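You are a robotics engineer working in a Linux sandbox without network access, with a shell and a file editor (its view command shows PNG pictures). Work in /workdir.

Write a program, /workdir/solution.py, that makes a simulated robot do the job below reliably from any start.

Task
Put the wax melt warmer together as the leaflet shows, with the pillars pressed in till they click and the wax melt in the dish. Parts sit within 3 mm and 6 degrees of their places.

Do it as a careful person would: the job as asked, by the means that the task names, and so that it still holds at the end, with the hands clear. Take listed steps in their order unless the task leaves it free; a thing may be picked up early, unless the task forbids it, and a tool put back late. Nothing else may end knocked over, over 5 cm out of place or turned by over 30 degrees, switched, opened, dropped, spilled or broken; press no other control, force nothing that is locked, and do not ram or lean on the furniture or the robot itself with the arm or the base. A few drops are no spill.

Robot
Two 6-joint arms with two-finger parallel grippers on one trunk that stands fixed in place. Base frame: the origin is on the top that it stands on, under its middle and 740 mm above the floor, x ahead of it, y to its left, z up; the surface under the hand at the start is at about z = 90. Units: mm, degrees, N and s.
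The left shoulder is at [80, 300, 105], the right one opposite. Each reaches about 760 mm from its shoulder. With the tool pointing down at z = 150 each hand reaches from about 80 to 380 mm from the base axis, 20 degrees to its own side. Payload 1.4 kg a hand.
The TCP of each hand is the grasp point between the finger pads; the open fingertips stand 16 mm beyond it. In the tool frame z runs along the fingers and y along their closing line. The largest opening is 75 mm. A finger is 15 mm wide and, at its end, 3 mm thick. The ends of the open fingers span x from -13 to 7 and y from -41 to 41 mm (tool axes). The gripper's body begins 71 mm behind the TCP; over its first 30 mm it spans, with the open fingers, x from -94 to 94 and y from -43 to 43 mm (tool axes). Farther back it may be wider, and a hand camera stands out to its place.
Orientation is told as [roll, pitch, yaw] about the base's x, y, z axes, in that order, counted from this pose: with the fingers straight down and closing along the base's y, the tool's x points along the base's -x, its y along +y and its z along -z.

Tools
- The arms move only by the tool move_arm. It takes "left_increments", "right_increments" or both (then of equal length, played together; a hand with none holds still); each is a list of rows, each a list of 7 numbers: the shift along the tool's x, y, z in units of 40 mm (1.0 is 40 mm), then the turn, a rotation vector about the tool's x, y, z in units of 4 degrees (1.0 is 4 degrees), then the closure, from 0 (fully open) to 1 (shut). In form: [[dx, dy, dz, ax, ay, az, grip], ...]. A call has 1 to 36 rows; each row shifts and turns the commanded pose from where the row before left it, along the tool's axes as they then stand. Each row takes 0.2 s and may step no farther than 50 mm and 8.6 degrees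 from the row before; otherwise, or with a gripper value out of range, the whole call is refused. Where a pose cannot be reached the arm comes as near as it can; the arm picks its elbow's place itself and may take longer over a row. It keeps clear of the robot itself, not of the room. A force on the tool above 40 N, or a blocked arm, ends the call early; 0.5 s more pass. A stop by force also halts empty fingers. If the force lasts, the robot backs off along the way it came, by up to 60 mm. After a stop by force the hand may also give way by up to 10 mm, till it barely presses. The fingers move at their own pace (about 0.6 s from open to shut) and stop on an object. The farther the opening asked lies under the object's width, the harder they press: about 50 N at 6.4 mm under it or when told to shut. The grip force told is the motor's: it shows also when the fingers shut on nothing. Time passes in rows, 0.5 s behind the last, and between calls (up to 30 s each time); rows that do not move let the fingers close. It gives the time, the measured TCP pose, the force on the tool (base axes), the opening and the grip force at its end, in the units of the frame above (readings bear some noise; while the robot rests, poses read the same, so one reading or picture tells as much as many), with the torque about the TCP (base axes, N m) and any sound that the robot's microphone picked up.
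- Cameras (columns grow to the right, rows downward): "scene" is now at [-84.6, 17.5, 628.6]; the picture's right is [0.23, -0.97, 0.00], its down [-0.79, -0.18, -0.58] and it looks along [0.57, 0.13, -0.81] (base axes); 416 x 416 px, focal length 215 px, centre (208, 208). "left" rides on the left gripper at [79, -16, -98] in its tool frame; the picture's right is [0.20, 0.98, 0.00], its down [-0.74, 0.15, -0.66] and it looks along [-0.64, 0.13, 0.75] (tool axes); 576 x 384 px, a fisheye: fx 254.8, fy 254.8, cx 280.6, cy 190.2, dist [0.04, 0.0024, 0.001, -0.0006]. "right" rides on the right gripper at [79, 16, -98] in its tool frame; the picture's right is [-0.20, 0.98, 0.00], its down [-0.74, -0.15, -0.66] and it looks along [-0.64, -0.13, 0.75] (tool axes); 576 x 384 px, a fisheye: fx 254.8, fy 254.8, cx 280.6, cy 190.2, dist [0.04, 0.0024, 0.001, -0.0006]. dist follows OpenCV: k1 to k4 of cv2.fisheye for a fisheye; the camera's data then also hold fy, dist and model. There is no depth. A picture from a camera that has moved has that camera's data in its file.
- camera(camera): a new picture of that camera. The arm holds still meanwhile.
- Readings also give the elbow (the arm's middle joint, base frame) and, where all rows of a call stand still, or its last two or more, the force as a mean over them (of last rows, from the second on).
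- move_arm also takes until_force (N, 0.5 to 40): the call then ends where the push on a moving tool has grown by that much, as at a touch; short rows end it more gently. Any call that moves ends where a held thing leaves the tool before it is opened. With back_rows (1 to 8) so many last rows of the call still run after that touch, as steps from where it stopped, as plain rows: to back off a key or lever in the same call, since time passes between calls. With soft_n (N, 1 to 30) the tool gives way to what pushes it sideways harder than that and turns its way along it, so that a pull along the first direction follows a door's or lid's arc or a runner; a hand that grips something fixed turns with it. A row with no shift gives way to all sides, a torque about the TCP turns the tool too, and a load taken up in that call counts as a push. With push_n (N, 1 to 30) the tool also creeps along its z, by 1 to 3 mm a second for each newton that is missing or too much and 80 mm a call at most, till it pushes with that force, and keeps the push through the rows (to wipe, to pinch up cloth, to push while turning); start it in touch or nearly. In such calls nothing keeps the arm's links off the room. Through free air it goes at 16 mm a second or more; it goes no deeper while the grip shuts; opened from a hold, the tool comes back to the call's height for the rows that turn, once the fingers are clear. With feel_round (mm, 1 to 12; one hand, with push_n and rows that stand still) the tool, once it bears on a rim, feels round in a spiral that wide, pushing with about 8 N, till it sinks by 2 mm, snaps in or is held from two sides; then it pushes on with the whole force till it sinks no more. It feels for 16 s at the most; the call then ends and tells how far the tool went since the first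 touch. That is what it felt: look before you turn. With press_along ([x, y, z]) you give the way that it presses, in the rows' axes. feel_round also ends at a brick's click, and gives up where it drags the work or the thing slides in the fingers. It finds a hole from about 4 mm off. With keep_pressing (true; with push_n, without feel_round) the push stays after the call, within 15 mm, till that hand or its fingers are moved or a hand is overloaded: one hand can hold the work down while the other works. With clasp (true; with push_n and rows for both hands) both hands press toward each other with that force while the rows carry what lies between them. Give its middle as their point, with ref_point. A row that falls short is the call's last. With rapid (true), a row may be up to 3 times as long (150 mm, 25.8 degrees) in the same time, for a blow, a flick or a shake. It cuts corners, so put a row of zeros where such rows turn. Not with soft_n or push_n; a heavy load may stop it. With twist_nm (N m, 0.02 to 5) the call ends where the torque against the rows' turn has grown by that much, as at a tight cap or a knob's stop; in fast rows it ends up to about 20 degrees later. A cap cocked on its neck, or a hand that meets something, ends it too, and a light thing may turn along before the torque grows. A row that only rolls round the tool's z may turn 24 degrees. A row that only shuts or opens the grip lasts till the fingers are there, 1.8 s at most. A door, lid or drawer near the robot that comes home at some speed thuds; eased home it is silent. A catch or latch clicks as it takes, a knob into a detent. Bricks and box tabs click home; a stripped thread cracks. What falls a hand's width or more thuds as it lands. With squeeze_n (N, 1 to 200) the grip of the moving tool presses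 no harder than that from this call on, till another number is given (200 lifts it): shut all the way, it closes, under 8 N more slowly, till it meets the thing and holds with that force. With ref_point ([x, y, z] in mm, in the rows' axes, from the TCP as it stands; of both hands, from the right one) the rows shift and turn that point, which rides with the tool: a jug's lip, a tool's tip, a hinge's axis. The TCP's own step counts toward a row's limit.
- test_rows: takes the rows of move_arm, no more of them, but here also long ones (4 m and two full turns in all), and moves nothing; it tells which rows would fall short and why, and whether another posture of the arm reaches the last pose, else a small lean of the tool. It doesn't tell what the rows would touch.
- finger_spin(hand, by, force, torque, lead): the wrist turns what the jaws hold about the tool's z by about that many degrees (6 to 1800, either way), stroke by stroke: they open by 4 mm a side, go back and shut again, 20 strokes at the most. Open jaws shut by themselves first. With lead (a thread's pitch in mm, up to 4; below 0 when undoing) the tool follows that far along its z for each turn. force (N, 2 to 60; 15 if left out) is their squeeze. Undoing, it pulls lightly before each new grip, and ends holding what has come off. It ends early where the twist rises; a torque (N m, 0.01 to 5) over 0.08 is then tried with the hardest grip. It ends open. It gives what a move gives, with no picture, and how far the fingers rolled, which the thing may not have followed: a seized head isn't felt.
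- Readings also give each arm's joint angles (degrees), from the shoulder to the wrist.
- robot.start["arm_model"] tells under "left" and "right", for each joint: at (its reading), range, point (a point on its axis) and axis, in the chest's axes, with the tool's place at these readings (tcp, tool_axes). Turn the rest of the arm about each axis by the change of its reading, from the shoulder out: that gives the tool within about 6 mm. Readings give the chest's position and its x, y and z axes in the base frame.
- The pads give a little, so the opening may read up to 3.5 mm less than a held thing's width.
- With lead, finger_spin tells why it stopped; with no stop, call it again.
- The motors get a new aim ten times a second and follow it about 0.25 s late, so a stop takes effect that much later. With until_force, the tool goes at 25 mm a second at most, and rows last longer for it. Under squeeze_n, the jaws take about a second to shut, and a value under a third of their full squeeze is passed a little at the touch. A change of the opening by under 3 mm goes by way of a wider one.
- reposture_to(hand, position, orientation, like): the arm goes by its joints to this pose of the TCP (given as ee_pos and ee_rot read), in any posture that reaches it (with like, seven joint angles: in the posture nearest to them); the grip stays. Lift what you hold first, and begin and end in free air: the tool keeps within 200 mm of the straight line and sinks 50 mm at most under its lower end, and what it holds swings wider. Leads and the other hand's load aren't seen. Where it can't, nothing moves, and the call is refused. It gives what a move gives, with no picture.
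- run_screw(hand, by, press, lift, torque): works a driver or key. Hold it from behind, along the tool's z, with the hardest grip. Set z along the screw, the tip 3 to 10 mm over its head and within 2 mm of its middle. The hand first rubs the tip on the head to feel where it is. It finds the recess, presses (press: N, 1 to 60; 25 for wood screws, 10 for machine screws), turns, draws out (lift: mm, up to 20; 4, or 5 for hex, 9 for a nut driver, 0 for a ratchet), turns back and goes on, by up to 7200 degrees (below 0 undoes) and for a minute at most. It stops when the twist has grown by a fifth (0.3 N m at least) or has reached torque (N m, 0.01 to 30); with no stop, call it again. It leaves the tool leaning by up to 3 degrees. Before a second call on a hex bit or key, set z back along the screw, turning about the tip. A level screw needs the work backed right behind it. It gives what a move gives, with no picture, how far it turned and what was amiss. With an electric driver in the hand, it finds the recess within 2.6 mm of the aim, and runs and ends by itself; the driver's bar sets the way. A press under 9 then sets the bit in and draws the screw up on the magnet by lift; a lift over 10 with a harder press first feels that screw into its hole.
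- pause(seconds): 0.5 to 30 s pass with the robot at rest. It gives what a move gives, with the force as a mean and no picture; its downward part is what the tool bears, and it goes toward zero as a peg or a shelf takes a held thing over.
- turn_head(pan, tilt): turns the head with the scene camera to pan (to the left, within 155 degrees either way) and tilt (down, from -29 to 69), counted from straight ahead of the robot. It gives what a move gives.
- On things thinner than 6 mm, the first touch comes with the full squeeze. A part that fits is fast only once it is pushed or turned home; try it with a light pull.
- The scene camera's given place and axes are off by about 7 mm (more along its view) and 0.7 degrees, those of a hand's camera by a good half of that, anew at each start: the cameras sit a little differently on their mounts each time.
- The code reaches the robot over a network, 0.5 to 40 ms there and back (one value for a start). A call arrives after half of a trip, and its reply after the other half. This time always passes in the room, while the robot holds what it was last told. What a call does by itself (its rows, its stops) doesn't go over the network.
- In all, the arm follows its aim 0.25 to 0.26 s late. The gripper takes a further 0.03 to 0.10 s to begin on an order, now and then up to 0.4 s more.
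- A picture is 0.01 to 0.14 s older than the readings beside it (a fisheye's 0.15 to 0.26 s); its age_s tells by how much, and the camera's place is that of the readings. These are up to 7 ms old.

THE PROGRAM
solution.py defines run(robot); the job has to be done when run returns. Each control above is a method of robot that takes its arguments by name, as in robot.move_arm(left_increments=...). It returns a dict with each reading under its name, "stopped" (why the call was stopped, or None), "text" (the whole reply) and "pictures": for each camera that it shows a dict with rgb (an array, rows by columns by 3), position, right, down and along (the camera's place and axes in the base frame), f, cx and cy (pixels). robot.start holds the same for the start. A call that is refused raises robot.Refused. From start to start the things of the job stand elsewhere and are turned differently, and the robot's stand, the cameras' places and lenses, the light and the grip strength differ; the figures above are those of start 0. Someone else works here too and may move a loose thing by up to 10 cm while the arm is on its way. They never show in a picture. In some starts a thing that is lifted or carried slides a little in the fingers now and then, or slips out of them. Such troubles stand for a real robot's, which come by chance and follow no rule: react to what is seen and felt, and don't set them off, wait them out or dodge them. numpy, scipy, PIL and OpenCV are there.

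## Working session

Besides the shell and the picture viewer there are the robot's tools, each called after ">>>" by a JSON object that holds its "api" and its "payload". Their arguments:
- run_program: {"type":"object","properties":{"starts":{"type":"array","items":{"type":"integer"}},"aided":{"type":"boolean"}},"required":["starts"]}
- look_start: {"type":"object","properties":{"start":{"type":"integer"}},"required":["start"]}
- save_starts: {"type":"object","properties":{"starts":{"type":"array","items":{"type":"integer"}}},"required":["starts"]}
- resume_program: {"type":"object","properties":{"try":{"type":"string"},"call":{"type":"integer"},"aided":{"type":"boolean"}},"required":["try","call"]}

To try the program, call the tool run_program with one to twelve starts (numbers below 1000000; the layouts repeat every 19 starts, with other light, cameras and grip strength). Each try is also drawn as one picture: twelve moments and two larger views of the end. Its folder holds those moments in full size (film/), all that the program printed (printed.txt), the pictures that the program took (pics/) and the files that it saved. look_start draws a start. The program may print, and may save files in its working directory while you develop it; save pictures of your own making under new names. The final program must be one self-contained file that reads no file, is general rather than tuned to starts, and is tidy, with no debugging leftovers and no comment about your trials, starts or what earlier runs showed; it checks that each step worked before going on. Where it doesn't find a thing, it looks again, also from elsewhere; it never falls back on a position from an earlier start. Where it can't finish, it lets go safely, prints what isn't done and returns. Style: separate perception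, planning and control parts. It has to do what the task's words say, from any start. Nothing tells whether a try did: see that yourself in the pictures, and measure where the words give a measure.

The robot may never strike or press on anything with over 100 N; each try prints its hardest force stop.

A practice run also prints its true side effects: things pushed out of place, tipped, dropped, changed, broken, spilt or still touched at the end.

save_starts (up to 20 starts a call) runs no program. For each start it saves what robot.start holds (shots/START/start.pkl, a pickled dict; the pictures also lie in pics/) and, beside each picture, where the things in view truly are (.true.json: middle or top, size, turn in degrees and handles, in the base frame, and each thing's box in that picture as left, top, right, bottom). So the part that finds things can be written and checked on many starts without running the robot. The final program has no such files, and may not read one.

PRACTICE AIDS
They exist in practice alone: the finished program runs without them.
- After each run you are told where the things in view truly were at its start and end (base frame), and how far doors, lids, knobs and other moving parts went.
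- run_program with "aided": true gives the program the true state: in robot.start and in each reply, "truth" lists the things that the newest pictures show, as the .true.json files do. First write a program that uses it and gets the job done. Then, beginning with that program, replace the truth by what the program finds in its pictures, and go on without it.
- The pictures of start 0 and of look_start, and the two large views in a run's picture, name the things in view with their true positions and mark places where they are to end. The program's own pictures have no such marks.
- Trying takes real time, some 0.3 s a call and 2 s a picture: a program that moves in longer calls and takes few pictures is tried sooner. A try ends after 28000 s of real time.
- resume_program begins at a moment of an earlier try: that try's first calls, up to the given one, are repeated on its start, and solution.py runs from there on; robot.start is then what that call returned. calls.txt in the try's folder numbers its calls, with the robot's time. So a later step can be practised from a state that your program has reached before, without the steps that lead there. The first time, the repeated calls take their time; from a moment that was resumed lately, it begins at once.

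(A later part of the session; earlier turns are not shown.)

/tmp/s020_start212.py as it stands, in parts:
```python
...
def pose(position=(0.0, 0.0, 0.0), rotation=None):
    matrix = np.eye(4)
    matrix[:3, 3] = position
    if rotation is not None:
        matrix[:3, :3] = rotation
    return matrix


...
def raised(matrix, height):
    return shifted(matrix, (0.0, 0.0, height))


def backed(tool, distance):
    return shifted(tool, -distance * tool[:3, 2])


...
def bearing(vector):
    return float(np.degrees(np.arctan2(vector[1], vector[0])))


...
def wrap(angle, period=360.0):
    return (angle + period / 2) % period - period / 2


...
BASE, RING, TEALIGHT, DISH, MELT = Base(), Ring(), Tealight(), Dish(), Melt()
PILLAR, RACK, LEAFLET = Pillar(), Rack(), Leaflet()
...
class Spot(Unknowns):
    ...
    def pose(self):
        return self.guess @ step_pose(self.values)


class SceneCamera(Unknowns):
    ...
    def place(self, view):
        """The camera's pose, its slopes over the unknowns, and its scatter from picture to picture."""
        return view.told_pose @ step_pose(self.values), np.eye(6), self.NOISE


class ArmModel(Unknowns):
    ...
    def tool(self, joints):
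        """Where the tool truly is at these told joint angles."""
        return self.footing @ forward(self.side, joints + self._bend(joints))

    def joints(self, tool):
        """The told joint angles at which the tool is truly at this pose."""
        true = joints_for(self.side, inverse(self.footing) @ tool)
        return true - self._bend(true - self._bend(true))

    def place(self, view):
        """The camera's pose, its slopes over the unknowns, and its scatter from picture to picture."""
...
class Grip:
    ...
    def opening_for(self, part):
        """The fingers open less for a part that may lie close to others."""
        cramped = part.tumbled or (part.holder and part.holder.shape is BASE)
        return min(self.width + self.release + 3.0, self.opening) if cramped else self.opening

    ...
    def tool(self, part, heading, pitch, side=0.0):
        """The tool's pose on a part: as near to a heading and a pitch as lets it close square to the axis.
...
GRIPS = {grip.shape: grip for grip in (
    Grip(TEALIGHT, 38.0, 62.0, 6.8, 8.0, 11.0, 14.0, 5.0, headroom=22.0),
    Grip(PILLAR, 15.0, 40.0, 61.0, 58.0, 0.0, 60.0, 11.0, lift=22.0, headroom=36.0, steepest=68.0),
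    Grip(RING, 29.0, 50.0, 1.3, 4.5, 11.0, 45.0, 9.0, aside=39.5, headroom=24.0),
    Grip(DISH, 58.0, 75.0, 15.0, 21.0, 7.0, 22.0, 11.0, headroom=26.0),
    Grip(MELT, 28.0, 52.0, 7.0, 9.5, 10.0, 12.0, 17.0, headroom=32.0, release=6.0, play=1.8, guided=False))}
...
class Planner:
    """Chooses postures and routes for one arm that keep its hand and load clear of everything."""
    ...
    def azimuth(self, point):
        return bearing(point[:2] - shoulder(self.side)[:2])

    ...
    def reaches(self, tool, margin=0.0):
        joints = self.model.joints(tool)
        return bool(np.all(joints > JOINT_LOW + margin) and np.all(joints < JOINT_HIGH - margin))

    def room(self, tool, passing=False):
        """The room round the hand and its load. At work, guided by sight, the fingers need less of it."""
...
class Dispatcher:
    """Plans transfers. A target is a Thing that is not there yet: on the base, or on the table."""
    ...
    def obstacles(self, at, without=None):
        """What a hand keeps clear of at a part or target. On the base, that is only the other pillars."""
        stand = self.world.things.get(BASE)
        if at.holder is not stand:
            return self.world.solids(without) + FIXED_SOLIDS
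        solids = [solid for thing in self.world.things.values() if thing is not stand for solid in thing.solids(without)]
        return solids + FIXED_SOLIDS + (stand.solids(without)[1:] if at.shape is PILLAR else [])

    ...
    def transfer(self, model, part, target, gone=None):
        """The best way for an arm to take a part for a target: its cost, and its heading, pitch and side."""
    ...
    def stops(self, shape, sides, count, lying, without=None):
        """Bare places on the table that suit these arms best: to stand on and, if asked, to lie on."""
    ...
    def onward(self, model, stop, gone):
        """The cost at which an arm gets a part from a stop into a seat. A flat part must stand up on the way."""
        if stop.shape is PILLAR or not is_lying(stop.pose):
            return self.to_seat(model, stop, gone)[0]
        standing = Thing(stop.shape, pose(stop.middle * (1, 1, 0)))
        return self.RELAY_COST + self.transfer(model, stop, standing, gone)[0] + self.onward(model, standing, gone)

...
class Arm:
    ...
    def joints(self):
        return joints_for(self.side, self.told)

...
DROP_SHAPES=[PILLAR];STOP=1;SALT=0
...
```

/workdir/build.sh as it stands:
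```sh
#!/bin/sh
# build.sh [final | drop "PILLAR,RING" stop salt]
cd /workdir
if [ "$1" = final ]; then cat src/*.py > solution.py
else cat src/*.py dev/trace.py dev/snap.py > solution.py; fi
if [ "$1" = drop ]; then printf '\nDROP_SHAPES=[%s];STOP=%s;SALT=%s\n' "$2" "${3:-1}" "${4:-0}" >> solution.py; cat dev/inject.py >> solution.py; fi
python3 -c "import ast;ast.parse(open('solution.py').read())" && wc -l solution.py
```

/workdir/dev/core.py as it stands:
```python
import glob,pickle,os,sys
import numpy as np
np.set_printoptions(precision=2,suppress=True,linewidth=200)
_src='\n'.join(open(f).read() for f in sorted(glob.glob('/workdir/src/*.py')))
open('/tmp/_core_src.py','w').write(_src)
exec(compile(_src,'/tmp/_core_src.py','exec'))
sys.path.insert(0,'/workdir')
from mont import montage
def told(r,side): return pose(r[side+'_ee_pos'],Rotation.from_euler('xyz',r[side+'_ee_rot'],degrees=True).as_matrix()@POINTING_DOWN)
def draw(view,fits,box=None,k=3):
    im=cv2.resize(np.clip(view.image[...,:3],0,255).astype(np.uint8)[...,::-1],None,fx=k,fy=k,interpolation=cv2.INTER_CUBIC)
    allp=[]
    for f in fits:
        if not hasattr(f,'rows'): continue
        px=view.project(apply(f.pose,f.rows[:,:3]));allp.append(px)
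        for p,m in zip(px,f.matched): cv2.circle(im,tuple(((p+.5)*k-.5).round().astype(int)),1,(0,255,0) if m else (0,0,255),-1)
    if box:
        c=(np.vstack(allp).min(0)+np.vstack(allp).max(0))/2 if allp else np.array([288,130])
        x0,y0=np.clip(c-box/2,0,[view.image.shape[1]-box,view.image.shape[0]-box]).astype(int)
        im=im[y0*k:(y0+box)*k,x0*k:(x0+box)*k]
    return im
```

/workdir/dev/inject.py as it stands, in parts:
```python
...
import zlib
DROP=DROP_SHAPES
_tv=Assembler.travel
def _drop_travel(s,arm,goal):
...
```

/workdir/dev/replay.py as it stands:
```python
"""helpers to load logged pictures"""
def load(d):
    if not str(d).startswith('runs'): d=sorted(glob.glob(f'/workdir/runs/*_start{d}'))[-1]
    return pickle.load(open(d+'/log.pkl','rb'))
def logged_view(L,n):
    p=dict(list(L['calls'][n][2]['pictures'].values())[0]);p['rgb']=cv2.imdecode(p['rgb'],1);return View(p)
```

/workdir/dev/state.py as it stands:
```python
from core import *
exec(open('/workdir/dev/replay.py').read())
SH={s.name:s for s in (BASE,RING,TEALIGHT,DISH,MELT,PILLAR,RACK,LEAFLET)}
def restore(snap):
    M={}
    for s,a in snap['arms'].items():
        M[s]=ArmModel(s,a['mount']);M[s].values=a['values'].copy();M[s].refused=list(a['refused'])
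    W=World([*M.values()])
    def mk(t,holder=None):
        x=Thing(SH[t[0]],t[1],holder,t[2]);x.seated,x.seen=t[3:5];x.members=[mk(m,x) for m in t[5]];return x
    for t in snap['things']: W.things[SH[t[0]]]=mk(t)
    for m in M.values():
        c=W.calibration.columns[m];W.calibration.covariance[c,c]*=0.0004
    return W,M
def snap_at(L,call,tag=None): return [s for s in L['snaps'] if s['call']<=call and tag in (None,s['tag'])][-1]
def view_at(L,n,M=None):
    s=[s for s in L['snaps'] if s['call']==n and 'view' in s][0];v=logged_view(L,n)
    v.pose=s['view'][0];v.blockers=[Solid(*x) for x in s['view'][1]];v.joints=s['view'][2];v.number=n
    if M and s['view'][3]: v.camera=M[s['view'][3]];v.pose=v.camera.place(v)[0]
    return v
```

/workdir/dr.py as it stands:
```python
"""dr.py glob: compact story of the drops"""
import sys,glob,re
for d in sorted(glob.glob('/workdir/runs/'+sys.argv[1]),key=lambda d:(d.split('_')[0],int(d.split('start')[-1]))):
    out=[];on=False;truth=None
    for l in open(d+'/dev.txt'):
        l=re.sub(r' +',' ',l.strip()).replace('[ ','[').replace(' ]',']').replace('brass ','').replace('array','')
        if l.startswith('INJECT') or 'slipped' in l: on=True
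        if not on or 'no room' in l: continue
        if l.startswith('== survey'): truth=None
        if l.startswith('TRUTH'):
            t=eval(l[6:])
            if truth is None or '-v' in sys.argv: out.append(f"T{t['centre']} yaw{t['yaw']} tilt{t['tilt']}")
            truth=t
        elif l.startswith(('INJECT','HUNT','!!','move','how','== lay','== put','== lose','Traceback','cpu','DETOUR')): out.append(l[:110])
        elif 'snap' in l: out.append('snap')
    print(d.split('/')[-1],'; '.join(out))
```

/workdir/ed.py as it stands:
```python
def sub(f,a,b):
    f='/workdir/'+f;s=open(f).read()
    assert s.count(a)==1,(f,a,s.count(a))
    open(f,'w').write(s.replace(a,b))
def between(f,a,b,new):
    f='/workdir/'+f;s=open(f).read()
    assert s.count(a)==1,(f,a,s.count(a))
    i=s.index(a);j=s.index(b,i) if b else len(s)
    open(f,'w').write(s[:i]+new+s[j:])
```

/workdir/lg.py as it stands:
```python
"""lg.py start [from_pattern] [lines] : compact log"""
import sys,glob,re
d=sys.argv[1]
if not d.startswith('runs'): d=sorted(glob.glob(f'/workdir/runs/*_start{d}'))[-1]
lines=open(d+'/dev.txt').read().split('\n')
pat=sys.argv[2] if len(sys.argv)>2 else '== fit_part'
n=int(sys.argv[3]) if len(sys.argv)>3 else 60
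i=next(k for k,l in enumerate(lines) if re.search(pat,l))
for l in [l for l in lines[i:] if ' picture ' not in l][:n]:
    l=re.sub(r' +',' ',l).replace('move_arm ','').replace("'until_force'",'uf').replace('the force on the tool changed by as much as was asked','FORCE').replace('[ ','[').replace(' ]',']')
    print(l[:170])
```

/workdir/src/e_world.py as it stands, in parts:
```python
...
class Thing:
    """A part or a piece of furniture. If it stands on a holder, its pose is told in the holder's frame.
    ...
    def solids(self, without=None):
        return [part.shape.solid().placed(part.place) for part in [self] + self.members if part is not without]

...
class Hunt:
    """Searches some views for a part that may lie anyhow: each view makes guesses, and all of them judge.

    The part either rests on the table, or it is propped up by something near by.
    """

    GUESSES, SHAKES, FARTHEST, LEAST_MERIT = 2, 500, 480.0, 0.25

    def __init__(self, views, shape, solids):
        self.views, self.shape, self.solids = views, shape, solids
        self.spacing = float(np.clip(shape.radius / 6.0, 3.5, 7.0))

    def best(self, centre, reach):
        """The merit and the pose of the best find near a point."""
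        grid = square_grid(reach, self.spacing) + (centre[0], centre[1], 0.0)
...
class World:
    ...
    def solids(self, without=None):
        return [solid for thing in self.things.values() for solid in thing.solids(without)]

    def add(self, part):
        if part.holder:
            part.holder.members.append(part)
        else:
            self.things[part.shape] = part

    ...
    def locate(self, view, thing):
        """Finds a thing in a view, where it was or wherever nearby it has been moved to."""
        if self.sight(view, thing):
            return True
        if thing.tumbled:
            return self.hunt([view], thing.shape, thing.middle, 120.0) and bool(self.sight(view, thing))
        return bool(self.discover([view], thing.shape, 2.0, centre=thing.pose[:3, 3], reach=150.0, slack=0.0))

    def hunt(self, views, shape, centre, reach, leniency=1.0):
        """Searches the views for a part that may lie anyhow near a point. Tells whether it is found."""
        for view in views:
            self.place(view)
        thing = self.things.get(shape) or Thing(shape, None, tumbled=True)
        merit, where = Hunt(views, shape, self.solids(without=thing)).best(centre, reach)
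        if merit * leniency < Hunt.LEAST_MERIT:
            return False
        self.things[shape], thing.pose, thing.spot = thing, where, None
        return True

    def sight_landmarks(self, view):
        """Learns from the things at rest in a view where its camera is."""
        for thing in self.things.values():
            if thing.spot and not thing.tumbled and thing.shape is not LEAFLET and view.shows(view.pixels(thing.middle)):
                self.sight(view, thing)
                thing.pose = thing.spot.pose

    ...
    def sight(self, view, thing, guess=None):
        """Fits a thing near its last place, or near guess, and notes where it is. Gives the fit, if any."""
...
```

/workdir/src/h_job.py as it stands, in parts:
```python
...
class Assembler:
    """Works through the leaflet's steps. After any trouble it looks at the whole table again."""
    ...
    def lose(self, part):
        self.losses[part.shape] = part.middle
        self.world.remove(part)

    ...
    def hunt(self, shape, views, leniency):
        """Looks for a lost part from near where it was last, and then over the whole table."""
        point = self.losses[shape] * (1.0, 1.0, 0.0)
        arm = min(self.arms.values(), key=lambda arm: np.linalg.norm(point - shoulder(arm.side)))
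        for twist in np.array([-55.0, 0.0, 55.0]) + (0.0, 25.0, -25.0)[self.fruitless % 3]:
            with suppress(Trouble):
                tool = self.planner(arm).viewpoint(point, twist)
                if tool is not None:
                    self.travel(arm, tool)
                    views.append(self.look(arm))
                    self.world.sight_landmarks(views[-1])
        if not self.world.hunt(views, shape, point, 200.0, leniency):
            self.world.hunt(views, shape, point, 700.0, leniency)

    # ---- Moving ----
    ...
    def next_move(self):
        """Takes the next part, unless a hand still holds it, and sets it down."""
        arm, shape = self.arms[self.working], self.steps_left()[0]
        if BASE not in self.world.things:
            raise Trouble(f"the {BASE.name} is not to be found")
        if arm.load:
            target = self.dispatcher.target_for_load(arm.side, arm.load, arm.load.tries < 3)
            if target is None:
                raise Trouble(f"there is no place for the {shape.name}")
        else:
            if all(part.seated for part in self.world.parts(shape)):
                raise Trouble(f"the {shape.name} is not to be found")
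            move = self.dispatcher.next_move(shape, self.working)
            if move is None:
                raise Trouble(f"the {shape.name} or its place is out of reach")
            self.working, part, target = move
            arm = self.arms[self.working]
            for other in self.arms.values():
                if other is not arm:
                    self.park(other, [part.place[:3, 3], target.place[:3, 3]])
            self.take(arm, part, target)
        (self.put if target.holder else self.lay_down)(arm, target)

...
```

View /workdir/v/sv.png

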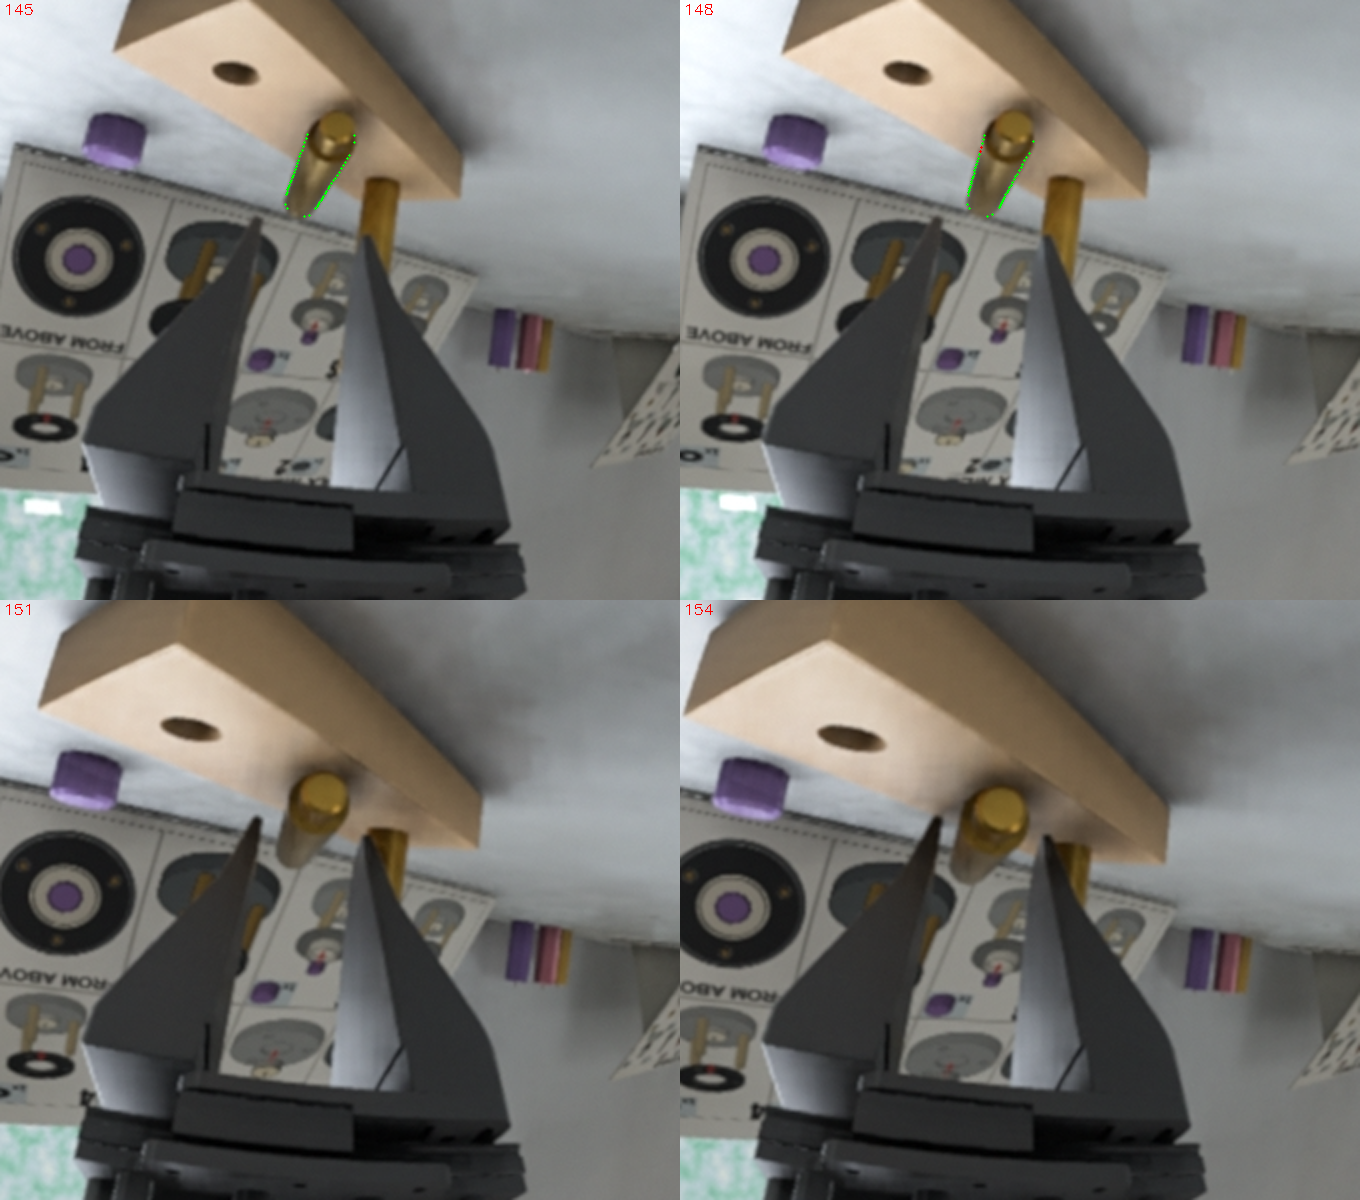

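```bash
cd /workdir; cat > t28.py <<'EOF'
import sys,time;sys.path.insert(0,'dev')
from state import *
L=load('212');sn=L['snaps'][-1];W,M=restore(sn);D=Dispatcher(W,M);part=W.things[PILLAR];grip=GRIPS[PILLAR]
print(part.middle,part.pose[:3,2],W.things[BASE].pose[:3,3],[m.place[:3,3] for m in W.things[BASE].members])
model=M['left'];P=Planner(model,D.obstacles(part,part),grip.opening_for(part),give=2.5);az=P.azimuth(part.middle)
for tw in wrap(bearing(part.pose[:3,2])-az+np.array([0,180.])):
  for pitch in sorted(P.PITCHES):
    o=''
    for side in (-1,0,1):
        t=grip.tool(part.place,az+tw,pitch,side);T=[t,backed(t,45),raised(t,22)]
        o+=f" | {''.join('y' if P.reaches(x,1) else 'n' for x in T)} {min(P.room(x) for x in T):.0f}"
    print(round(tw),pitch,o,model.joints(t).round())
print(D.transfer(model,part,None))
for st in D.stops(PILLAR,('left','left'),4,True,part): print(st.middle,st.pose[:3,2],D.transfer(model,part,st),D.onward(model,st,part))
EOF
export OMP_NUM_THREADS=1; python3 t28.py
```

```text
[261.47 340.52   7.22] [-1.   -0.05  0.  ] [337.75 258.8    0.03] [array([337.8 , 258.63,  17.03]), array([373.35, 233.96,  11.01]), array([341.47, 302.04,  11.03])]
172 -33.0  | nnn -16 | nnn -28 | nnn -43 [-34. -75. 173.  50.  76. 153.]
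172 -27.0  | nnn -9 | nnn -18 | nnn -33 [-28. -65. 169.  48.  81. 158.]
172 -20.0  | nnn -5 | nnn -10 | nnn -21 [-22. -54. 165.  48.  86. 162.]
172 -12.0  | nnn 10 | nnn 2 | nnn -8 [-18. -43. 159.  49.  89. 165.]
172 -5.0  | nnn 23 | nnn 11 | nnn -1 [-15. -34. 154.  52.  91. 168.]
172 5.0  | nnn 35 | nnn 25 | nnn 13 [-13. -22. 146.  58.  93. 170.]
172 10.0  | nnn 25 | nnn 35 | nnn 21 [-12. -16. 142.  62.  94. 171.]
172 15.0  | nnn 18 | nnn 28 | nnn 34 [-11. -11. 138.  65.  95. 172.]
172 20.0  | nnn 9 | nnn 18 | nnn 28 [-10.  -5. 134.  68.  95. 173.]
172 25.0  | nnn 0 | nnn 9 | nnn 21 [-10.   0. 130.  72.  95. 174.]
172 30.0  | nnn -4 | nnn 3 | nnn 14 [ -9.   5. 126.  76.  96. 175.]
172 35.0  | nnn -4 | nnn -3 | nnn 5 [ -9.  11. 122.  80.  96. 175.]
172 40.0  | nnn -4 | nnn -4 | nnn -2 [ -8.  16. 118.  83.  96. 176.]
172 45.0  | nnn -4 | nnn -4 | nnn -3 [ -8.  21. 114.  87.  96. 176.]
172 50.0  | nnn -10 | nnn -6 | nnn -6 [ -8.  26. 111.  91.  96. 177.]
-8 -33.0  | yny -5 | yny -8 | yyy -8 [ -7.  28. 110.  72.  95.  -4.]
-8 -27.0  | yyy -3 | yyy -4 | yyy -5 [ -8.  22. 114.  68.  95.  -4.]
-8 -20.0  | yyy -4 | yyy -4 | yyy -3 [ -8.  15. 119.  62.  94.  -5.]
-8 -12.0  | yyy -4 | yyy -4 | yyy -4 [ -9.   7. 126.  56.  94.  -5.]
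-8 -5.0  | yyy -3 | yyy -4 | yyy -4 [ -9.  -0. 131.  51.  93.  -6.]
-8 5.0  | yyy -4 | yyy -4 | yyy 3 [-10. -11. 138.  45.  92.  -7.]
-8 10.0  | yyy -2 | yyy -1 | yyy -6 [-11. -17. 142.  42.  91.  -8.]
-8 15.0  | yyy -4 | yyy -3 | yyy -16 [-11. -22. 146.  39.  90.  -8.]
-8 20.0  | yyy -3 | yyy -15 | yyy -26 [-12. -29. 149.  36.  89.  -9.]
-8 25.0  | yyy -15 | yyy -27 | yyy -37 [-13. -35. 153.  34.  88. -10.]
-8 30.0  | yyy -21 | yyy -36 | yyy -44 [-15. -42. 157.  32.  86. -10.]
-8 35.0  | yyy -29 | yyy -44 | yyy -53 [-16. -49. 161.  31.  85. -11.]
-8 40.0  | yyy -36 | yyy -51 | yyy -55 [-18. -56. 164.  30.  82. -12.]
-8 45.0  | yyy -42 | yyy -55 | yyy -55 [-21. -65. 167.  31.  79. -13.]
-8 50.0  | nyy -46 | nyy -54 | nyy -55 [-25. -74. 170.  32.  76. -15.]
(inf, None)
[150. -70.  49.] [0. 0. 1.] (inf, None) 1.304706450700416
[360. 105.  49.] [0. 0. 1.] (inf, None) 1.198682944583871
[150. -35.  49.] [0. 0. 1.] (inf, None) 1.1504897500939355
[360.  70.  49.] [0. 0. 1.] (inf, None) 1.2916421781083316
[150.  -70.    7.5] [ 0.93 -0.36  0.  ] (inf, None) inf
[150.  -70.    7.5] [-0.66 -0.75  0.  ] (inf, None) inf
[150.  -70.    7.5] [ 0.24 -0.97  0.  ] (inf, None) inf
[150.  -70.    7.5] [0.97 0.24 0.  ] (inf, None) 8.03712296385942
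[150.  -70.    7.5] [-0.97 -0.24  0.  ] (inf, None) 10.517115413307884
[360.  105.    7.5] [0.93 0.37 0.  ] (inf, None) inf
[360.  105.    7.5] [ 0.03 -1.    0.  ] (inf, None) inf
[360.  105.    7.5] [ 0.84 -0.54  0.  ] (inf, None) inf
[360.  105.    7.5] [0.54 0.84 0.  ] (inf, None) 11.226189077986998
[360.  105.    7.5] [-0.54 -0.84  0.  ] (inf, None) 8.087374157841733
[150.  -35.    7.5] [ 0.94 -0.34  0.  ] (inf, None) inf
[150.  -35.    7.5] [-0.64 -0.77  0.  ] (inf, None) inf
[150.  -35.    7.5] [ 0.26 -0.97  0.  ] (inf, None) inf
[150.  -35.    7.5] [0.97 0.26 0.  ] (inf, None) 7.95789231882649
[150.  -35.    7.5] [-0.97 -0.26  0.  ] (inf, None) 20.644680290817544
[360.   70.    7.5] [0.95 0.3  0.  ] (inf, None) inf
[360.   70.    7.5] [-0.04 -1.    0.  ] (inf, None) inf
[360.   70.    7.5] [ 0.79 -0.61  0.  ] (inf, None) inf
[360.   70.    7.5] [0.61 0.79 0.  ] (inf, None) 10.104597006251748
[360.   70.    7.5] [-0.61 -0.79  0.  ] (inf, None) 13.73860134903071
```

```bash
cd /workdir; cat > /tmp/e.py <<'EOF'
exec(open('/workdir/ed.py').read())
sub('src/e_world.py','''            return self.hunt([view], thing.shape, thing.middle, 120.0) and bool(self.sight(view, thing))
''','''            merit, where = Hunt([view], thing.shape, self.solids(without=thing)).best(thing.middle, 120.0)
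            return merit > Hunt.SURE_MERIT and bool(self.sight(view, thing, where))
''')
sub('src/e_world.py','GUESSES, SHAKES, FARTHEST, LEAST_MERIT = 2, 500, 480.0, 0.25','GUESSES, SHAKES, FARTHEST, LEAST_MERIT, SURE_MERIT = 2, 500, 480.0, 0.25, 0.42')
between('src/e_world.py','    def hunt(self, views','    def sight_landmarks','''    def hunt(self, views, shape, centre, leniency):
        """Searches the views for a part that may lie anyhow: near a point, and in doubt all over the table."""
        for view in views:
            self.place(view)
        hunt = Hunt(views, shape, self.solids())
        merit, where = hunt.best(centre, 200.0)
        if merit < Hunt.SURE_MERIT:
            farther, elsewhere = hunt.best(centre, 700.0)
            merit, where = (farther, elsewhere) if farther > merit + 0.1 else (merit, where)
        if merit * leniency >= Hunt.LEAST_MERIT:
            self.add(Thing(shape, where, tumbled=True))

''')
sub('src/h_job.py','''        if not self.world.hunt(views, shape, point, 200.0, leniency):
            self.world.hunt(views, shape, point, 700.0, leniency)
''','''        self.world.hunt(views, shape, point, leniency)
''')
sub('src/h_job.py','''            if move is None:
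                raise''','''            if move is None:
                if shape in self.world.things:
                    self.lose(self.world.things[shape])
                raise''')
sub('dev/inject.py',"DROP=DROP_SHAPES\n","DROP=DROP_SHAPES;Assembler.MOST_TROUBLES=4+2*len(DROP)\n")
EOF
python3 /tmp/e.py; ./build.sh drop TEALIGHT 1 0
```

```text
2432 solution.py
```

>>> {"api": "run_program", "payload": {"starts": [214,215,216,217,218,219,220,221], "aided": true}}

```text
start 214: the program ran to its end; ended at 210 s after 118 calls; force stops 0; side effects: none; picture: runs/021_start214/film.png
truly, at the start (base frame, mm): slate base middle [341.0, 222.0, 11.0], turned 168.0 degrees; tealight middle [310.0, 80.0, 8.0], turned 16.0 degrees; dish ring middle [198.0, -22.0, 5.0], turned -115.0 degrees; melt dish middle [357.0, -100.0, 16.0], turned 53.0 degrees; wax melt middle [327.0, 411.0, 10.0], turned -146.0 degrees; brass pillar middle [550.0, 320.0, 60.0], turned -166.0 degrees; brass pillar middle [506.0, 309.0, 60.0], turned -166.0 degrees; brass pillar middle [463.0, 298.0, 60.0], turned -166.0 degrees; pillar rack middle [506.0, 309.0, 11.0], turned -166.0 degrees; warmer leaflet middle [660.0, 108.0, 133.0], turned -141.0 degrees; second window handle middle [590.0, -228.0, 487.0], turned to 0.0 degrees (shut 0.0, open 90.0)
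truly, at the end (base frame, mm): slate base middle [341.0, 222.0, 11.0], turned 168.0 degrees; tealight middle [341.0, 222.0, 25.0], turned 56.0 degrees; dish ring middle [198.0, -22.0, 5.0], turned -115.0 degrees; melt dish middle [357.0, -100.0, 16.0], turned 53.0 degrees; wax melt middle [327.0, 411.0, 10.0], turned -146.0 degrees; brass pillar middle [550.0, 320.0, 60.0], turned -166.0 degrees; brass pillar middle [506.0, 309.0, 60.0], turned -166.0 degrees; brass pillar middle [463.0, 298.0, 60.0], turned -166.0 degrees; pillar rack middle [506.0, 309.0, 11.0], turned -166.0 degrees; warmer leaflet middle [660.0, 108.0, 133.0], turned -141.0 degrees
truly, parts that move: second window handle turns from 0 (shut) to 90 (open) degrees: 0 at the start, 0 to 0 on the way, 0 at the end
Trouble: the tealight slipped out of the fingers.
<run_path>.Done: recovered

start 215: the program ran to its end; ended at 260 s after 147 calls; force stops 0; side effects: none; picture: runs/021_start215/film.png
truly, at the start (base frame, mm): slate base middle [506.0, -217.0, 11.0], turned 83.0 degrees; tealight middle [269.0, 335.0, 8.0], turned 54.0 degrees; dish ring middle [240.0, -50.0, 5.0], turned 96.0 degrees; melt dish middle [379.0, -81.0, 16.0], turned -122.0 degrees; wax melt middle [374.0, 395.0, 10.0], turned 94.0 degrees; brass pillar middle [378.0, 211.0, 60.0], turned -63.0 degrees; brass pillar middle [399.0, 171.0, 60.0], turned -63.0 degrees; brass pillar middle [419.0, 131.0, 60.0], turned -63.0 degrees; pillar rack middle [399.0, 171.0, 11.0], turned -63.0 degrees; warmer leaflet middle [617.0, 309.0, 133.0], turned -89.0 degrees
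truly, at the end (base frame, mm): slate base middle [506.0, -217.0, 11.0], turned 83.0 degrees; tealight middle [506.0, -217.0, 25.0], turned -136.0 degrees; dish ring middle [240.0, -50.0, 5.0], turned 96.0 degrees; melt dish middle [379.0, -81.0, 16.0], turned -122.0 degrees; wax melt middle [374.0, 395.0, 10.0], turned 94.0 degrees; brass pillar middle [378.0, 211.0, 60.0], turned -63.0 degrees; brass pillar middle [399.0, 171.0, 60.0], turned -63.0 degrees; brass pillar middle [419.0, 131.0, 60.0], turned -63.0 degrees; pillar rack middle [399.0, 171.0, 11.0], turned -63.0 degrees; warmer leaflet middle [617.0, 309.0, 133.0], turned -89.0 degrees
Trouble: the tealight slipped out of the fingers.
<run_path>.Done: recovered

start 216: the program ran to its end; ended at 207 s after 113 calls; force stops 0; side effects: none; picture: runs/021_start216/film.png
truly, at the start (base frame, mm): slate base middle [328.0, 232.0, 11.0], turned 142.0 degrees; tealight middle [297.0, 380.0, 8.0], turned 55.0 degrees; dish ring middle [253.0, 109.0, 5.0], turned -131.0 degrees; melt dish middle [392.0, 6.0, 16.0], turned -92.0 degrees; wax melt middle [181.0, 444.0, 10.0], turned -96.0 degrees; brass pillar middle [561.0, 348.0, 60.0], turned -135.0 degrees; brass pillar middle [529.0, 316.0, 60.0], turned -135.0 degrees; brass pillar middle [497.0, 284.0, 60.0], turned -135.0 degrees; pillar rack middle [529.0, 316.0, 11.0], turned -135.0 degrees
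truly, at the end (base frame, mm): slate base middle [328.0, 232.0, 11.0], turned 142.0 degrees; tealight middle [328.0, 232.0, 25.0], turned 65.0 degrees; dish ring middle [253.0, 109.0, 5.0], turned -131.0 degrees; melt dish middle [392.0, 6.0, 16.0], turned -92.0 degrees; brass pillar middle [561.0, 348.0, 60.0], turned -135.0 degrees; brass pillar middle [529.0, 316.0, 60.0], turned -135.0 degrees; brass pillar middle [497.0, 284.0, 60.0], turned -135.0 degrees; pillar rack middle [529.0, 316.0, 11.0], turned -135.0 degrees; warmer leaflet middle [666.0, 185.0, 133.0], turned -137.0 degrees
truly, parts that move: second window handle turns from 0 (shut) to 90 (open) degrees: 0 at the start, 0 to 0 on the way, 0 at the end
Trouble: the tealight slipped out of the fingers.
<run_path>.Done: recovered

start 217: the program ran to its end; ended at 674 s after 312 calls; force stops 0; side effects: none; picture: runs/021_start217/film.png
truly, at the start (base frame, mm): slate base middle [378.0, 426.0, 11.0], turned 133.0 degrees; tealight middle [243.0, 180.0, 8.0], turned -80.0 degrees; dish ring middle [191.0, 22.0, 5.0], turned 170.0 degrees; melt dish middle [381.0, -64.0, 16.0], turned 176.0 degrees; wax melt middle [632.0, 328.0, 10.0], turned -138.0 degrees; brass pillar middle [394.0, 253.0, 60.0], turned -153.0 degrees; brass pillar middle [354.0, 232.0, 60.0], turned -153.0 degrees; brass pillar middle [314.0, 212.0, 60.0], turned -153.0 degrees; pillar rack middle [354.0, 232.0, 11.0], turned -153.0 degrees; warmer leaflet middle [635.0, 109.0, 133.0], turned -136.0 degrees; second window handle middle [555.0, -263.0, 487.0], turned to 0.0 degrees (shut 0.0, open 90.0)
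truly, at the end (base frame, mm): slate base middle [378.0, 426.0, 11.0], turned 133.0 degrees; tealight middle [325.0, 102.0, 19.0], turned -70.0 degrees; dish ring middle [191.0, 22.0, 5.0], turned 170.0 degrees; melt dish middle [381.0, -64.0, 16.0], turned 176.0 degrees; wax melt middle [632.0, 328.0, 10.0], turned -138.0 degrees; brass pillar middle [394.0, 253.0, 60.0], turned -153.0 degrees; brass pillar middle [354.0, 232.0, 60.0], turned -153.0 degrees; brass pillar middle [314.0, 212.0, 60.0], turned -153.0 degrees; pillar rack middle [354.0, 232.0, 11.0], turned -153.0 degrees; second window handle middle [555.0, -263.0, 487.0], turned to 0.0 degrees (shut 0.0, open 90.0); warmer leaflet middle [635.0, 109.0, 133.0], turned -136.0 degrees
truly, parts that move: second window handle turns from 0 (shut) to 90 (open) degrees: 0 at the start, 0 to 0 on the way, 0 at the end
Trouble: the tealight slipped out of the fingers.
Trouble: the tealight has moved.
Trouble: the tealight or its place is out of reach.
Trouble: the fingers missed the tealight.
Trouble: the tealight or its place is out of reach.
Trouble: the tealight or its place is out of reach.
Trouble: the tealight or its place is out of reach.
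Not put in place: tealight, brass pillar, brass pillar, brass pillar, dish ring, melt dish, wax melt.

start 218: the program ran to its end; ended at 210 s after 121 calls; force stops 0; side effects: none; picture: runs/021_start218/film.png
truly, at the start (base frame, mm): slate base middle [351.0, 405.0, 11.0], turned -35.0 degrees; tealight middle [436.0, 139.0, 8.0], turned -100.0 degrees; dish ring middle [262.0, 215.0, 5.0], turned 66.0 degrees; melt dish middle [468.0, -55.0, 16.0], turned 57.0 degrees; wax melt middle [492.0, 177.0, 10.0], turned -139.0 degrees; brass pillar middle [560.0, 321.0, 60.0], turned -134.0 degrees; brass pillar middle [529.0, 289.0, 60.0], turned -134.0 degrees; brass pillar middle [498.0, 256.0, 60.0], turned -134.0 degrees; pillar rack middle [529.0, 289.0, 11.0], turned -134.0 degrees; warmer leaflet middle [714.0, 158.0, 133.0], turned -137.0 degrees; second window handle middle [590.0, -228.0, 487.0], turned to 0.0 degrees (shut 0.0, open 90.0)
truly, at the end (base frame, mm): slate base middle [351.0, 405.0, 11.0], turned -35.0 degrees; tealight middle [351.0, 405.0, 25.0], turned -31.0 degrees; dish ring middle [262.0, 215.0, 5.0], turned 66.0 degrees; melt dish middle [468.0, -55.0, 16.0], turned 57.0 degrees; wax melt middle [492.0, 177.0, 10.0], turned -139.0 degrees; brass pillar middle [560.0, 321.0, 60.0], turned -134.0 degrees; brass pillar middle [529.0, 289.0, 60.0], turned -134.0 degrees; brass pillar middle [498.0, 256.0, 60.0], turned -134.0 degrees; pillar rack middle [529.0, 289.0, 11.0], turned -134.0 degrees; warmer leaflet middle [714.0, 158.0, 133.0], turned -137.0 degrees
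truly, parts that move: second window handle turns from 0 (shut) to 90 (open) degrees: 0 at the start, 0 to 0 on the way, 0 at the end
Trouble: the tealight slipped out of the fingers.
<run_path>.Done: recovered

start 219: the program ran to its end; ended at 208 s after 122 calls; force stops 0; side effects: none; picture: runs/021_start219/film.png
truly, at the start (base frame, mm): slate base middle [241.0, 165.0, 11.0], turned -47.0 degrees; tealight middle [364.0, 277.0, 8.0], turned 108.0 degrees; dish ring middle [84.0, -88.0, 5.0], turned 49.0 degrees; melt dish middle [413.0, -61.0, 16.0], turned -86.0 degrees; wax melt middle [242.0, 376.0, 10.0], turned -78.0 degrees; brass pillar middle [474.0, 154.0, 60.0], turned -124.0 degrees; brass pillar middle [449.0, 117.0, 60.0], turned -124.0 degrees; brass pillar middle [424.0, 80.0, 60.0], turned -124.0 degrees; pillar rack middle [449.0, 117.0, 11.0], turned -124.0 degrees; warmer leaflet middle [655.0, 88.0, 133.0], turned -139.0 degrees
truly, at the end (base frame, mm): slate base middle [241.0, 165.0, 11.0], turned -47.0 degrees; tealight middle [241.0, 166.0, 25.0], turned 65.0 degrees; dish ring middle [84.0, -88.0, 5.0], turned 49.0 degrees; melt dish middle [413.0, -61.0, 16.0], turned -86.0 degrees; wax melt middle [242.0, 376.0, 10.0], turned -78.0 degrees; brass pillar middle [474.0, 154.0, 60.0], turned -124.0 degrees; brass pillar middle [449.0, 117.0, 60.0], turned -124.0 degrees; brass pillar middle [424.0, 80.0, 60.0], turned -124.0 degrees; pillar rack middle [449.0, 117.0, 11.0], turned -124.0 degrees; second window handle middle [520.0, -299.0, 487.0], turned to 0.0 degrees (shut 0.0, open 90.0); warmer leaflet middle [655.0, 88.0, 133.0], turned -139.0 degrees
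truly, parts that move: second window handle turns from 0 (shut) to 90 (open) degrees: 0 at the start, 0 to 0 on the way, 0 at the end
Trouble: the tealight slipped out of the fingers.
<run_path>.Done: recovered

start 220: the program ran to its end; ended at 556 s after 266 calls; force stops 0; side effects: none; picture: runs/021_start220/film.png
truly, at the start (base frame, mm): slate base middle [147.0, -37.0, 11.0], turned 9.0 degrees; tealight middle [301.0, 131.0, 8.0], turned -122.0 degrees; dish ring middle [334.0, -171.0, 5.0], turned 103.0 degrees; melt dish middle [424.0, -48.0, 16.0], turned 63.0 degrees; wax melt middle [230.0, 289.0, 10.0], turned -48.0 degrees; brass pillar middle [403.0, 254.0, 60.0], turned -91.0 degrees; brass pillar middle [402.0, 209.0, 60.0], turned -91.0 degrees; brass pillar middle [401.0, 164.0, 60.0], turned -91.0 degrees; pillar rack middle [402.0, 209.0, 11.0], turned -91.0 degrees; warmer leaflet middle [594.0, 269.0, 133.0], turned -94.0 degrees
truly, at the end (base frame, mm): slate base middle [147.0, -37.0, 11.0], turned 9.0 degrees; tealight middle [146.0, -38.0, 25.0], turned -98.0 degrees; dish ring middle [334.0, -171.0, 5.0], turned 103.0 degrees; melt dish middle [424.0, -48.0, 16.0], turned 63.0 degrees; wax melt middle [230.0, 289.0, 10.0], turned -48.0 degrees; brass pillar middle [403.0, 254.0, 60.0], turned -91.0 degrees; brass pillar middle [402.0, 209.0, 60.0], turned -91.0 degrees; brass pillar middle [401.0, 164.0, 60.0], turned -91.0 degrees; pillar rack middle [402.0, 209.0, 11.0], turned -91.0 degrees; warmer leaflet middle [594.0, 269.0, 133.0], turned -94.0 degrees
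Trouble: the tealight is not where it was.
Trouble: the tealight is out of the left hand's reach.
Trouble: the tealight has moved.
Trouble: the place of the tealight is out of the right hand's reach.
Trouble: the tealight slipped out of the fingers.
<run_path>.Done: recovered

start 221: the program ran to its end; ended at 211 s after 112 calls; force stops 0; side effects: none; picture: runs/021_start221/film.png
truly, at the start (base frame, mm): slate base middle [308.0, 307.0, 11.0], turned -79.0 degrees; tealight middle [340.0, 156.0, 8.0], turned 37.0 degrees; dish ring middle [219.0, 97.0, 5.0], turned 22.0 degrees; melt dish middle [301.0, -53.0, 16.0], turned -88.0 degrees; wax melt middle [462.0, 384.0, 10.0], turned 53.0 degrees; brass pillar middle [562.0, 342.0, 60.0], turned -128.0 degrees; brass pillar middle [534.0, 307.0, 60.0], turned -128.0 degrees; brass pillar middle [506.0, 272.0, 60.0], turned -128.0 degrees; second window handle middle [555.0, -193.0, 487.0], turned to 0.0 degrees (shut 0.0, open 90.0)
truly, at the end (base frame, mm): slate base middle [308.0, 307.0, 11.0], turned -79.0 degrees; tealight middle [307.0, 307.0, 25.0], turned 80.0 degrees; dish ring middle [219.0, 97.0, 5.0], turned 22.0 degrees; melt dish middle [301.0, -53.0, 16.0], turned -88.0 degrees; wax melt middle [462.0, 384.0, 10.0], turned 53.0 degrees; brass pillar middle [562.0, 342.0, 60.0], turned -128.0 degrees; brass pillar middle [534.0, 307.0, 60.0], turned -128.0 degrees; brass pillar middle [506.0, 272.0, 60.0], turned -128.0 degrees; pillar rack middle [534.0, 307.0, 11.0], turned -128.0 degrees; warmer leaflet middle [688.0, 223.0, 133.0], turned -135.0 degrees; second window handle middle [555.0, -193.0, 487.0], turned to 0.0 degrees (shut 0.0, open 90.0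)
truly, parts that move: second window handle turns from 0 (shut) to 90 (open) degrees: 0 at the start, 0 to 0 on the way, 0 at the end
Trouble: the tealight slipped out of the fingers.
<run_path>.Done: recovered
```

```bash
cd /workdir; python3 dr.py '021*' | cut -c1-2500; python3 lg.py 220 'fit_part' 50
```

```text
021_start214 INJECT tealight 9 11 [347.57 219.53 61.56]; !! TROUBLE the tealight slipped out of the fingers; T[340.0, 222.0, 25.0] yaw56.0 tilt0; HUNT tealight reach 200.0 at [348. 220. 0.]: 0.74 mid [343.1 220.3 25.6] axis [-0.01 -0.02 1.]; move ('left', ([343., 220., 18.]), ([344., 220., 17.])); how [-16. 10. 0.]; == put left tealight; Traceback (most recent call last):; cpu 80.223822129
021_start215 INJECT tealight 16 28 [369.85 -139.84 92.5]; !! TROUBLE the tealight slipped out of the fingers; T[369.0, -132.0, 8.0] yaw-74.0 tilt0; HUNT tealight reach 200.0 at [370. -139. 0.]: 0.77 mid [370.4 -139.7 7.7] axis [0. 0. 1.]; move ('right', ([370., -140., -0.]), ([507., -229., 17.])); how [72. 15. 0.]; == put right tealight; Traceback (most recent call last):; cpu 86.519687048
021_start216 INJECT tealight 5 12 [303.5 321.98 59.68]; !! TROUBLE the tealight slipped out of the fingers; T[312.0, 320.0, 8.0] yaw40.0 tilt0; HUNT tealight reach 200.0 at [304. 323. 0.]: 0.85 mid [308.7 322.2 7.5] axis [0. 0. 1.]; move ('left', ([309., 322., -1.]), ([326., 234., 17.])); how [-40. 10. 0.]; == put left tealight; Traceback (most recent call last):; cpu 74.443991528
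021_start217 INJECT tealight 10 25 [260.77 253.97 61.33]; !! TROUBLE the tealight slipped out of the fingers; T[263.0, 250.0, 8.0] yaw-39.0 tilt0; HUNT tealight reach 200.0 at [261. 254. 0.]: 0.80 mid [260.3 253. 8.2] axis [0. 0. 1.]; move ('left', ([260., 253., 0.]), ([378., 429., 17.])); how [-58. 30. 0.]; !! TROUBLE the tealight has moved; move ('left', ([262., 251., 16.]), ([317., 102., 19.])); how [-59. 45. 0.]; T[263.0, 249.0, 25.0] yaw-39.0 tilt0; == lay_down left tealight; move None; == lose tealight; !! TROUBLE the tealight or its place is out of reach; HUNT tealight reach 200.0 at [322. 98. 0.]: 0.46 mid [190. 33. 14.6] axis [0.21 0.4 -0.89]; move ('right', ([188., 30., 22.]), ([177., -107., 19.])); how [41. 5. 0.]; == lose tealight; !! TROUBLE the fingers missed the tealight; HUNT tealight reach 200.0 at [173. 11. 0.]: 0.51 mid [186.6 24.6 6.5] axis [-0. -0.02 -1.]; move None; == lose tealight; !! TROUBLE the tealight or its place is out of reach; HUNT tealight reach 200.0 at [187. 25. 0.]: 0.53 mid [187.9 25. 6.1] axis [0.01 -0. -1.]; move None; == lose tealight; !! TROUBLE the tealight or its place is out of reach; HUNT tealight reach 200.0 at [188. 25. 0.]: 0.52 mid [187.8 24.5 6.] axis [-0. -0. -1.]; move None; == lose tealight; !! TROUBLE the tealight or its place is out of reach; cpu 439.09417471300003
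021_start218 INJECT tealight 15 18 [348.05 388.67 60.38]; !! TROUBLE the tealight slipped out of the fingers; T[354.0, 374.0, 30.0] yaw-37.0 tilt0; HUNT tealight reach 200.0 at [347. 389. 0.]: 0.73 mid [346. 382.8 29.8] axis [-0.01 0.01 1.]; move ('left', ([346., 383., 22.]), ([342., 415., 17.])); how [16. 15. 0.]; == put left tealight; Traceback (most recent call last):; cpu 78.657350385
021_start219 INJECT tealight 1 16 [406.42 283.46 39.96]; !! TROUBLE the tealight slipped out of the fingers; T[404.0, 284.0, 8.0] yaw98.0 tilt0; HUNT tealight reach 200.0 at [406. 284. 0.]: 0.73 mid [403.6 286.8 8.4] axis [0. 0. 1.]; move ('left', ([404., 287., 0.]), ([243., 166., 17.])); how [-2. 15. 0.]; == put left tealight; Traceback (most recent call last):; cpu 76.186687244
021_start220 INJECT tealight 7 24 [250.46 -243.02 152.9]; !! TROUBLE the tealight slipped out of the fingers; T[168.0, -232.0, 8.0] yaw177.0 tilt0; HUNT tealight reach 200.0 at [250. -243. 0.]: 0.73 mid [170.6 -233.9 7.9] axis [0. 0. 1.]; move ('right', ([171., -234., -0.]), ([151., -38., 17.])); how [-14. -5. 0.]; == put right tealight; Traceback (most recent call last):; cpu 490.85761755100003
021_start221 INJECT tealight 6 12 [308.69 219.6 62.36]; !! TROUBLE the tealight slipped out of the fingers; T[316.0, 212.0, 8.0] yaw45.0 tilt0; HUNT tealight reach 200.0 at [309. 219. 0.]: 0.76 mid [323.8 209.7 7.6] axis [0. 0. 1.]; move ('left', ([324., 210., -0.]), ([315., 306., 17.])); how [-34. 15. 0.]; == put left tealight; Traceback (most recent call last):; cpu 81.084546997
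== fit_part tealight
 move ('left', array([307., 131., -0.]), array([151., -37., 17.]))
#28 right n=9 t=69.7 [235.0, -375.6, 184.4] F [-0.7, 0.1, -1.5] w 74.8 0.0 
== take left tealight tealight
#29 left n=1 t=70.7 [248.3, 267.5, 184.3] F [0.9, -0.3, -0.2] w 62.0 0.1 
#30 left n=15 t=74.5 [290.2, 148.7, 67.9] F [0.3, -1.2, 1.7] w 62.0 0.0 
 sight #32 tealight BAD sh 0.46 n 37 sur 0.5 
 search tealight [(0.51, [307.0, 131.0]), (0.26, [388.0, 101.0]), (0.21, [364.0, 26.0]), (0.18, [181.0, 56.0])]
 sight #32 tealight BAD sh 0.46 n 37 sur 0.5 
 sight #32 tealight BAD sh 0.19 n 5 sur 0.1 
== lose tealight
!! TROUBLE the tealight is not where it was
== survey
#33 left n=5 t=77.3 [291.1, 147.8, 91.3] F [0.5, -0.3, -0.8] w 62.0 0.0 
#34 left n=4 t=78.7 [292.9, 147.8, 159.7] F [-2.5, 1.7, -2.0] w 62.0 0.0 
#35 left n=1 t=79.4 [293.4, 148.0, 159.6] F [-2.1, 0.9, -0.5] w 74.9 0.0 
#36 right n=2 t=80.4 [244.6, -346.1, 183.1] F [-0.8, 0.2, 0.0] w 74.8 0.1 
#37 left n=30 t=87.0 [126.6, 470.0, 186.7] F [-0.6, -0.7, -1.0] w 74.9 0.0 
 TRUTH {'name': 'tealight', 'centre': [301.0, 131.0, 8.0], 'size': [38.0, 38.0, 16.0], 'yaw': -122.0, 'tilt': 0, 'foot_top_z': [0.0, 16.0]}
#40 left n=12 t=91.0 [269.1, 440.4, 184.8] F [-2.3, -0.7, -2.2] w 74.9 0.1 
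#43 left n=11 t=94.9 [314.1, 274.8, 183.2] F [0.9, -0.2, -0.2] w 74.9 0.1 
#46 left n=9 t=98.3 [251.9, 135.3, 182.6] F [-1.5, 1.6, -1.9] w 74.9 0.1 
#49 left n=9 t=101.7 [124.3, 54.5, 184.2] F [0.3, 0.9, -1.5] w 74.9 0.0 
#52 left n=15 t=106.4 [226.2, 219.6, 184.0] F [1.1, -0.4, -0.8] w 74.9 0.1 
#55 right n=15 t=111.0 [272.3, -150.9, 183.2] F [-2.1, 0.6, -1.8] w 74.8 0.1 
#58 right n=10 t=114.7 [320.0, -320.6, 185.0] F [-1.7, -0.5, -1.3] w 74.8 0.0 
 sight #39 leaflet ok sh 0.98 n 106 sur 0.7 [526.26 120.19 2.29] yaw -95.0 tilt 0.0
 sight #54 leaflet ok sh 0.98 n 49 sur 0.4 [526.78 120.11 1.35] yaw -95.0 tilt 0.0
 sight #57 dish ring ok sh 0.98 n 176 sur 1.1 [337.79 -173.55 -0.29] yaw 102.3 tilt 0.2
 sight #60 dish ring ok sh 0.91 n 136 sur 0.8 [338.14 -173.78 -0.37] yaw 102.5 tilt 0.1
 sight #48 dish ring ok sh 0.91 n 80 sur 0.5 [338.51 -173.56 0.19] yaw 102.3 tilt 0.1
 sight #51 dish ring ok sh 0.91 n 73 sur 0.6 [338.6 -173.57 0.29] yaw 102.3 tilt 0.1
 sight #45 dish ring ok sh 0.87 n 76 sur 0.7 [337.38 -174.1 0.29] yaw 102.3 tilt 0.1
 sight #42 dish ring BAD sh 0.00 n 0 sur 0.0 
 sight #54 dish ring ok sh 0.97 n 178 sur 0.9 [339.3 -172.69 -1.84] yaw 102.3 tilt 0.1
 sight #39 dish ring ok sh 0.97 n 177 sur 0.8 [339.29 -172.84 -1.6] yaw 102.3 tilt 0.1
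 sight #57 slate base ok sh 0.99 n 95 sur 0.7 [150.71 -38.06 -0.12] yaw 128.2 tilt 0.1
 sight #51 slate base ok sh 0.92 n 164 sur 1.2 [151.31 -37.68 0.01] yaw 128.3 tilt 0.1
 sight #48 slate base ok sh 0.89 n 161 sur 1.2 [151.69 -38.04 -0.32] yaw 128.2 tilt 0.1
 sight #60 slate base BAD sh 0.00 n 0 sur 0.0 
 sight #45 slate base BAD sh 0.00 n 0 sur 0.0 
 sight #42 slate base BAD sh 0.00 n 0 sur 0.0 
 sight #54 slate base ok sh 1.00 n 142 sur 0.5 [150.72 -37.43 0.3] yaw 128.2 tilt 0.1
 sight #39 slate base ok sh 1.00 n 142 sur 0.5 [150.81 -37.45 0.23] yaw 128.2 tilt 0.1
 sight #45 pillar rack ok sh 0.88 n 156 sur 1.6 [408.52 205.78 0.8] yaw -91.3 tilt 0.1
 sight #48 pillar rack ok sh 0.90 n 172 sur 1.7 [408.56 207.18 0.9] yaw -91.1 tilt 0.1
 sight #42 pillar rack ok sh 0.83 n 99 sur 1.2 [408.95 205.54 0.26] yaw -91.3 tilt 0.1
 sight #51 pillar rack ok sh 0.86 n 107 sur 1.9 [408.89 206.75 0.09] yaw -91.1 tilt 0.3
 sight #57 pillar rack ok sh 1.00 n 38 sur 1.5 [410.4 207.3 1.32] yaw -91.2 tilt 0.2
 sight #60 pillar rack BAD sh 0.00 n 0 sur 0.0 
```

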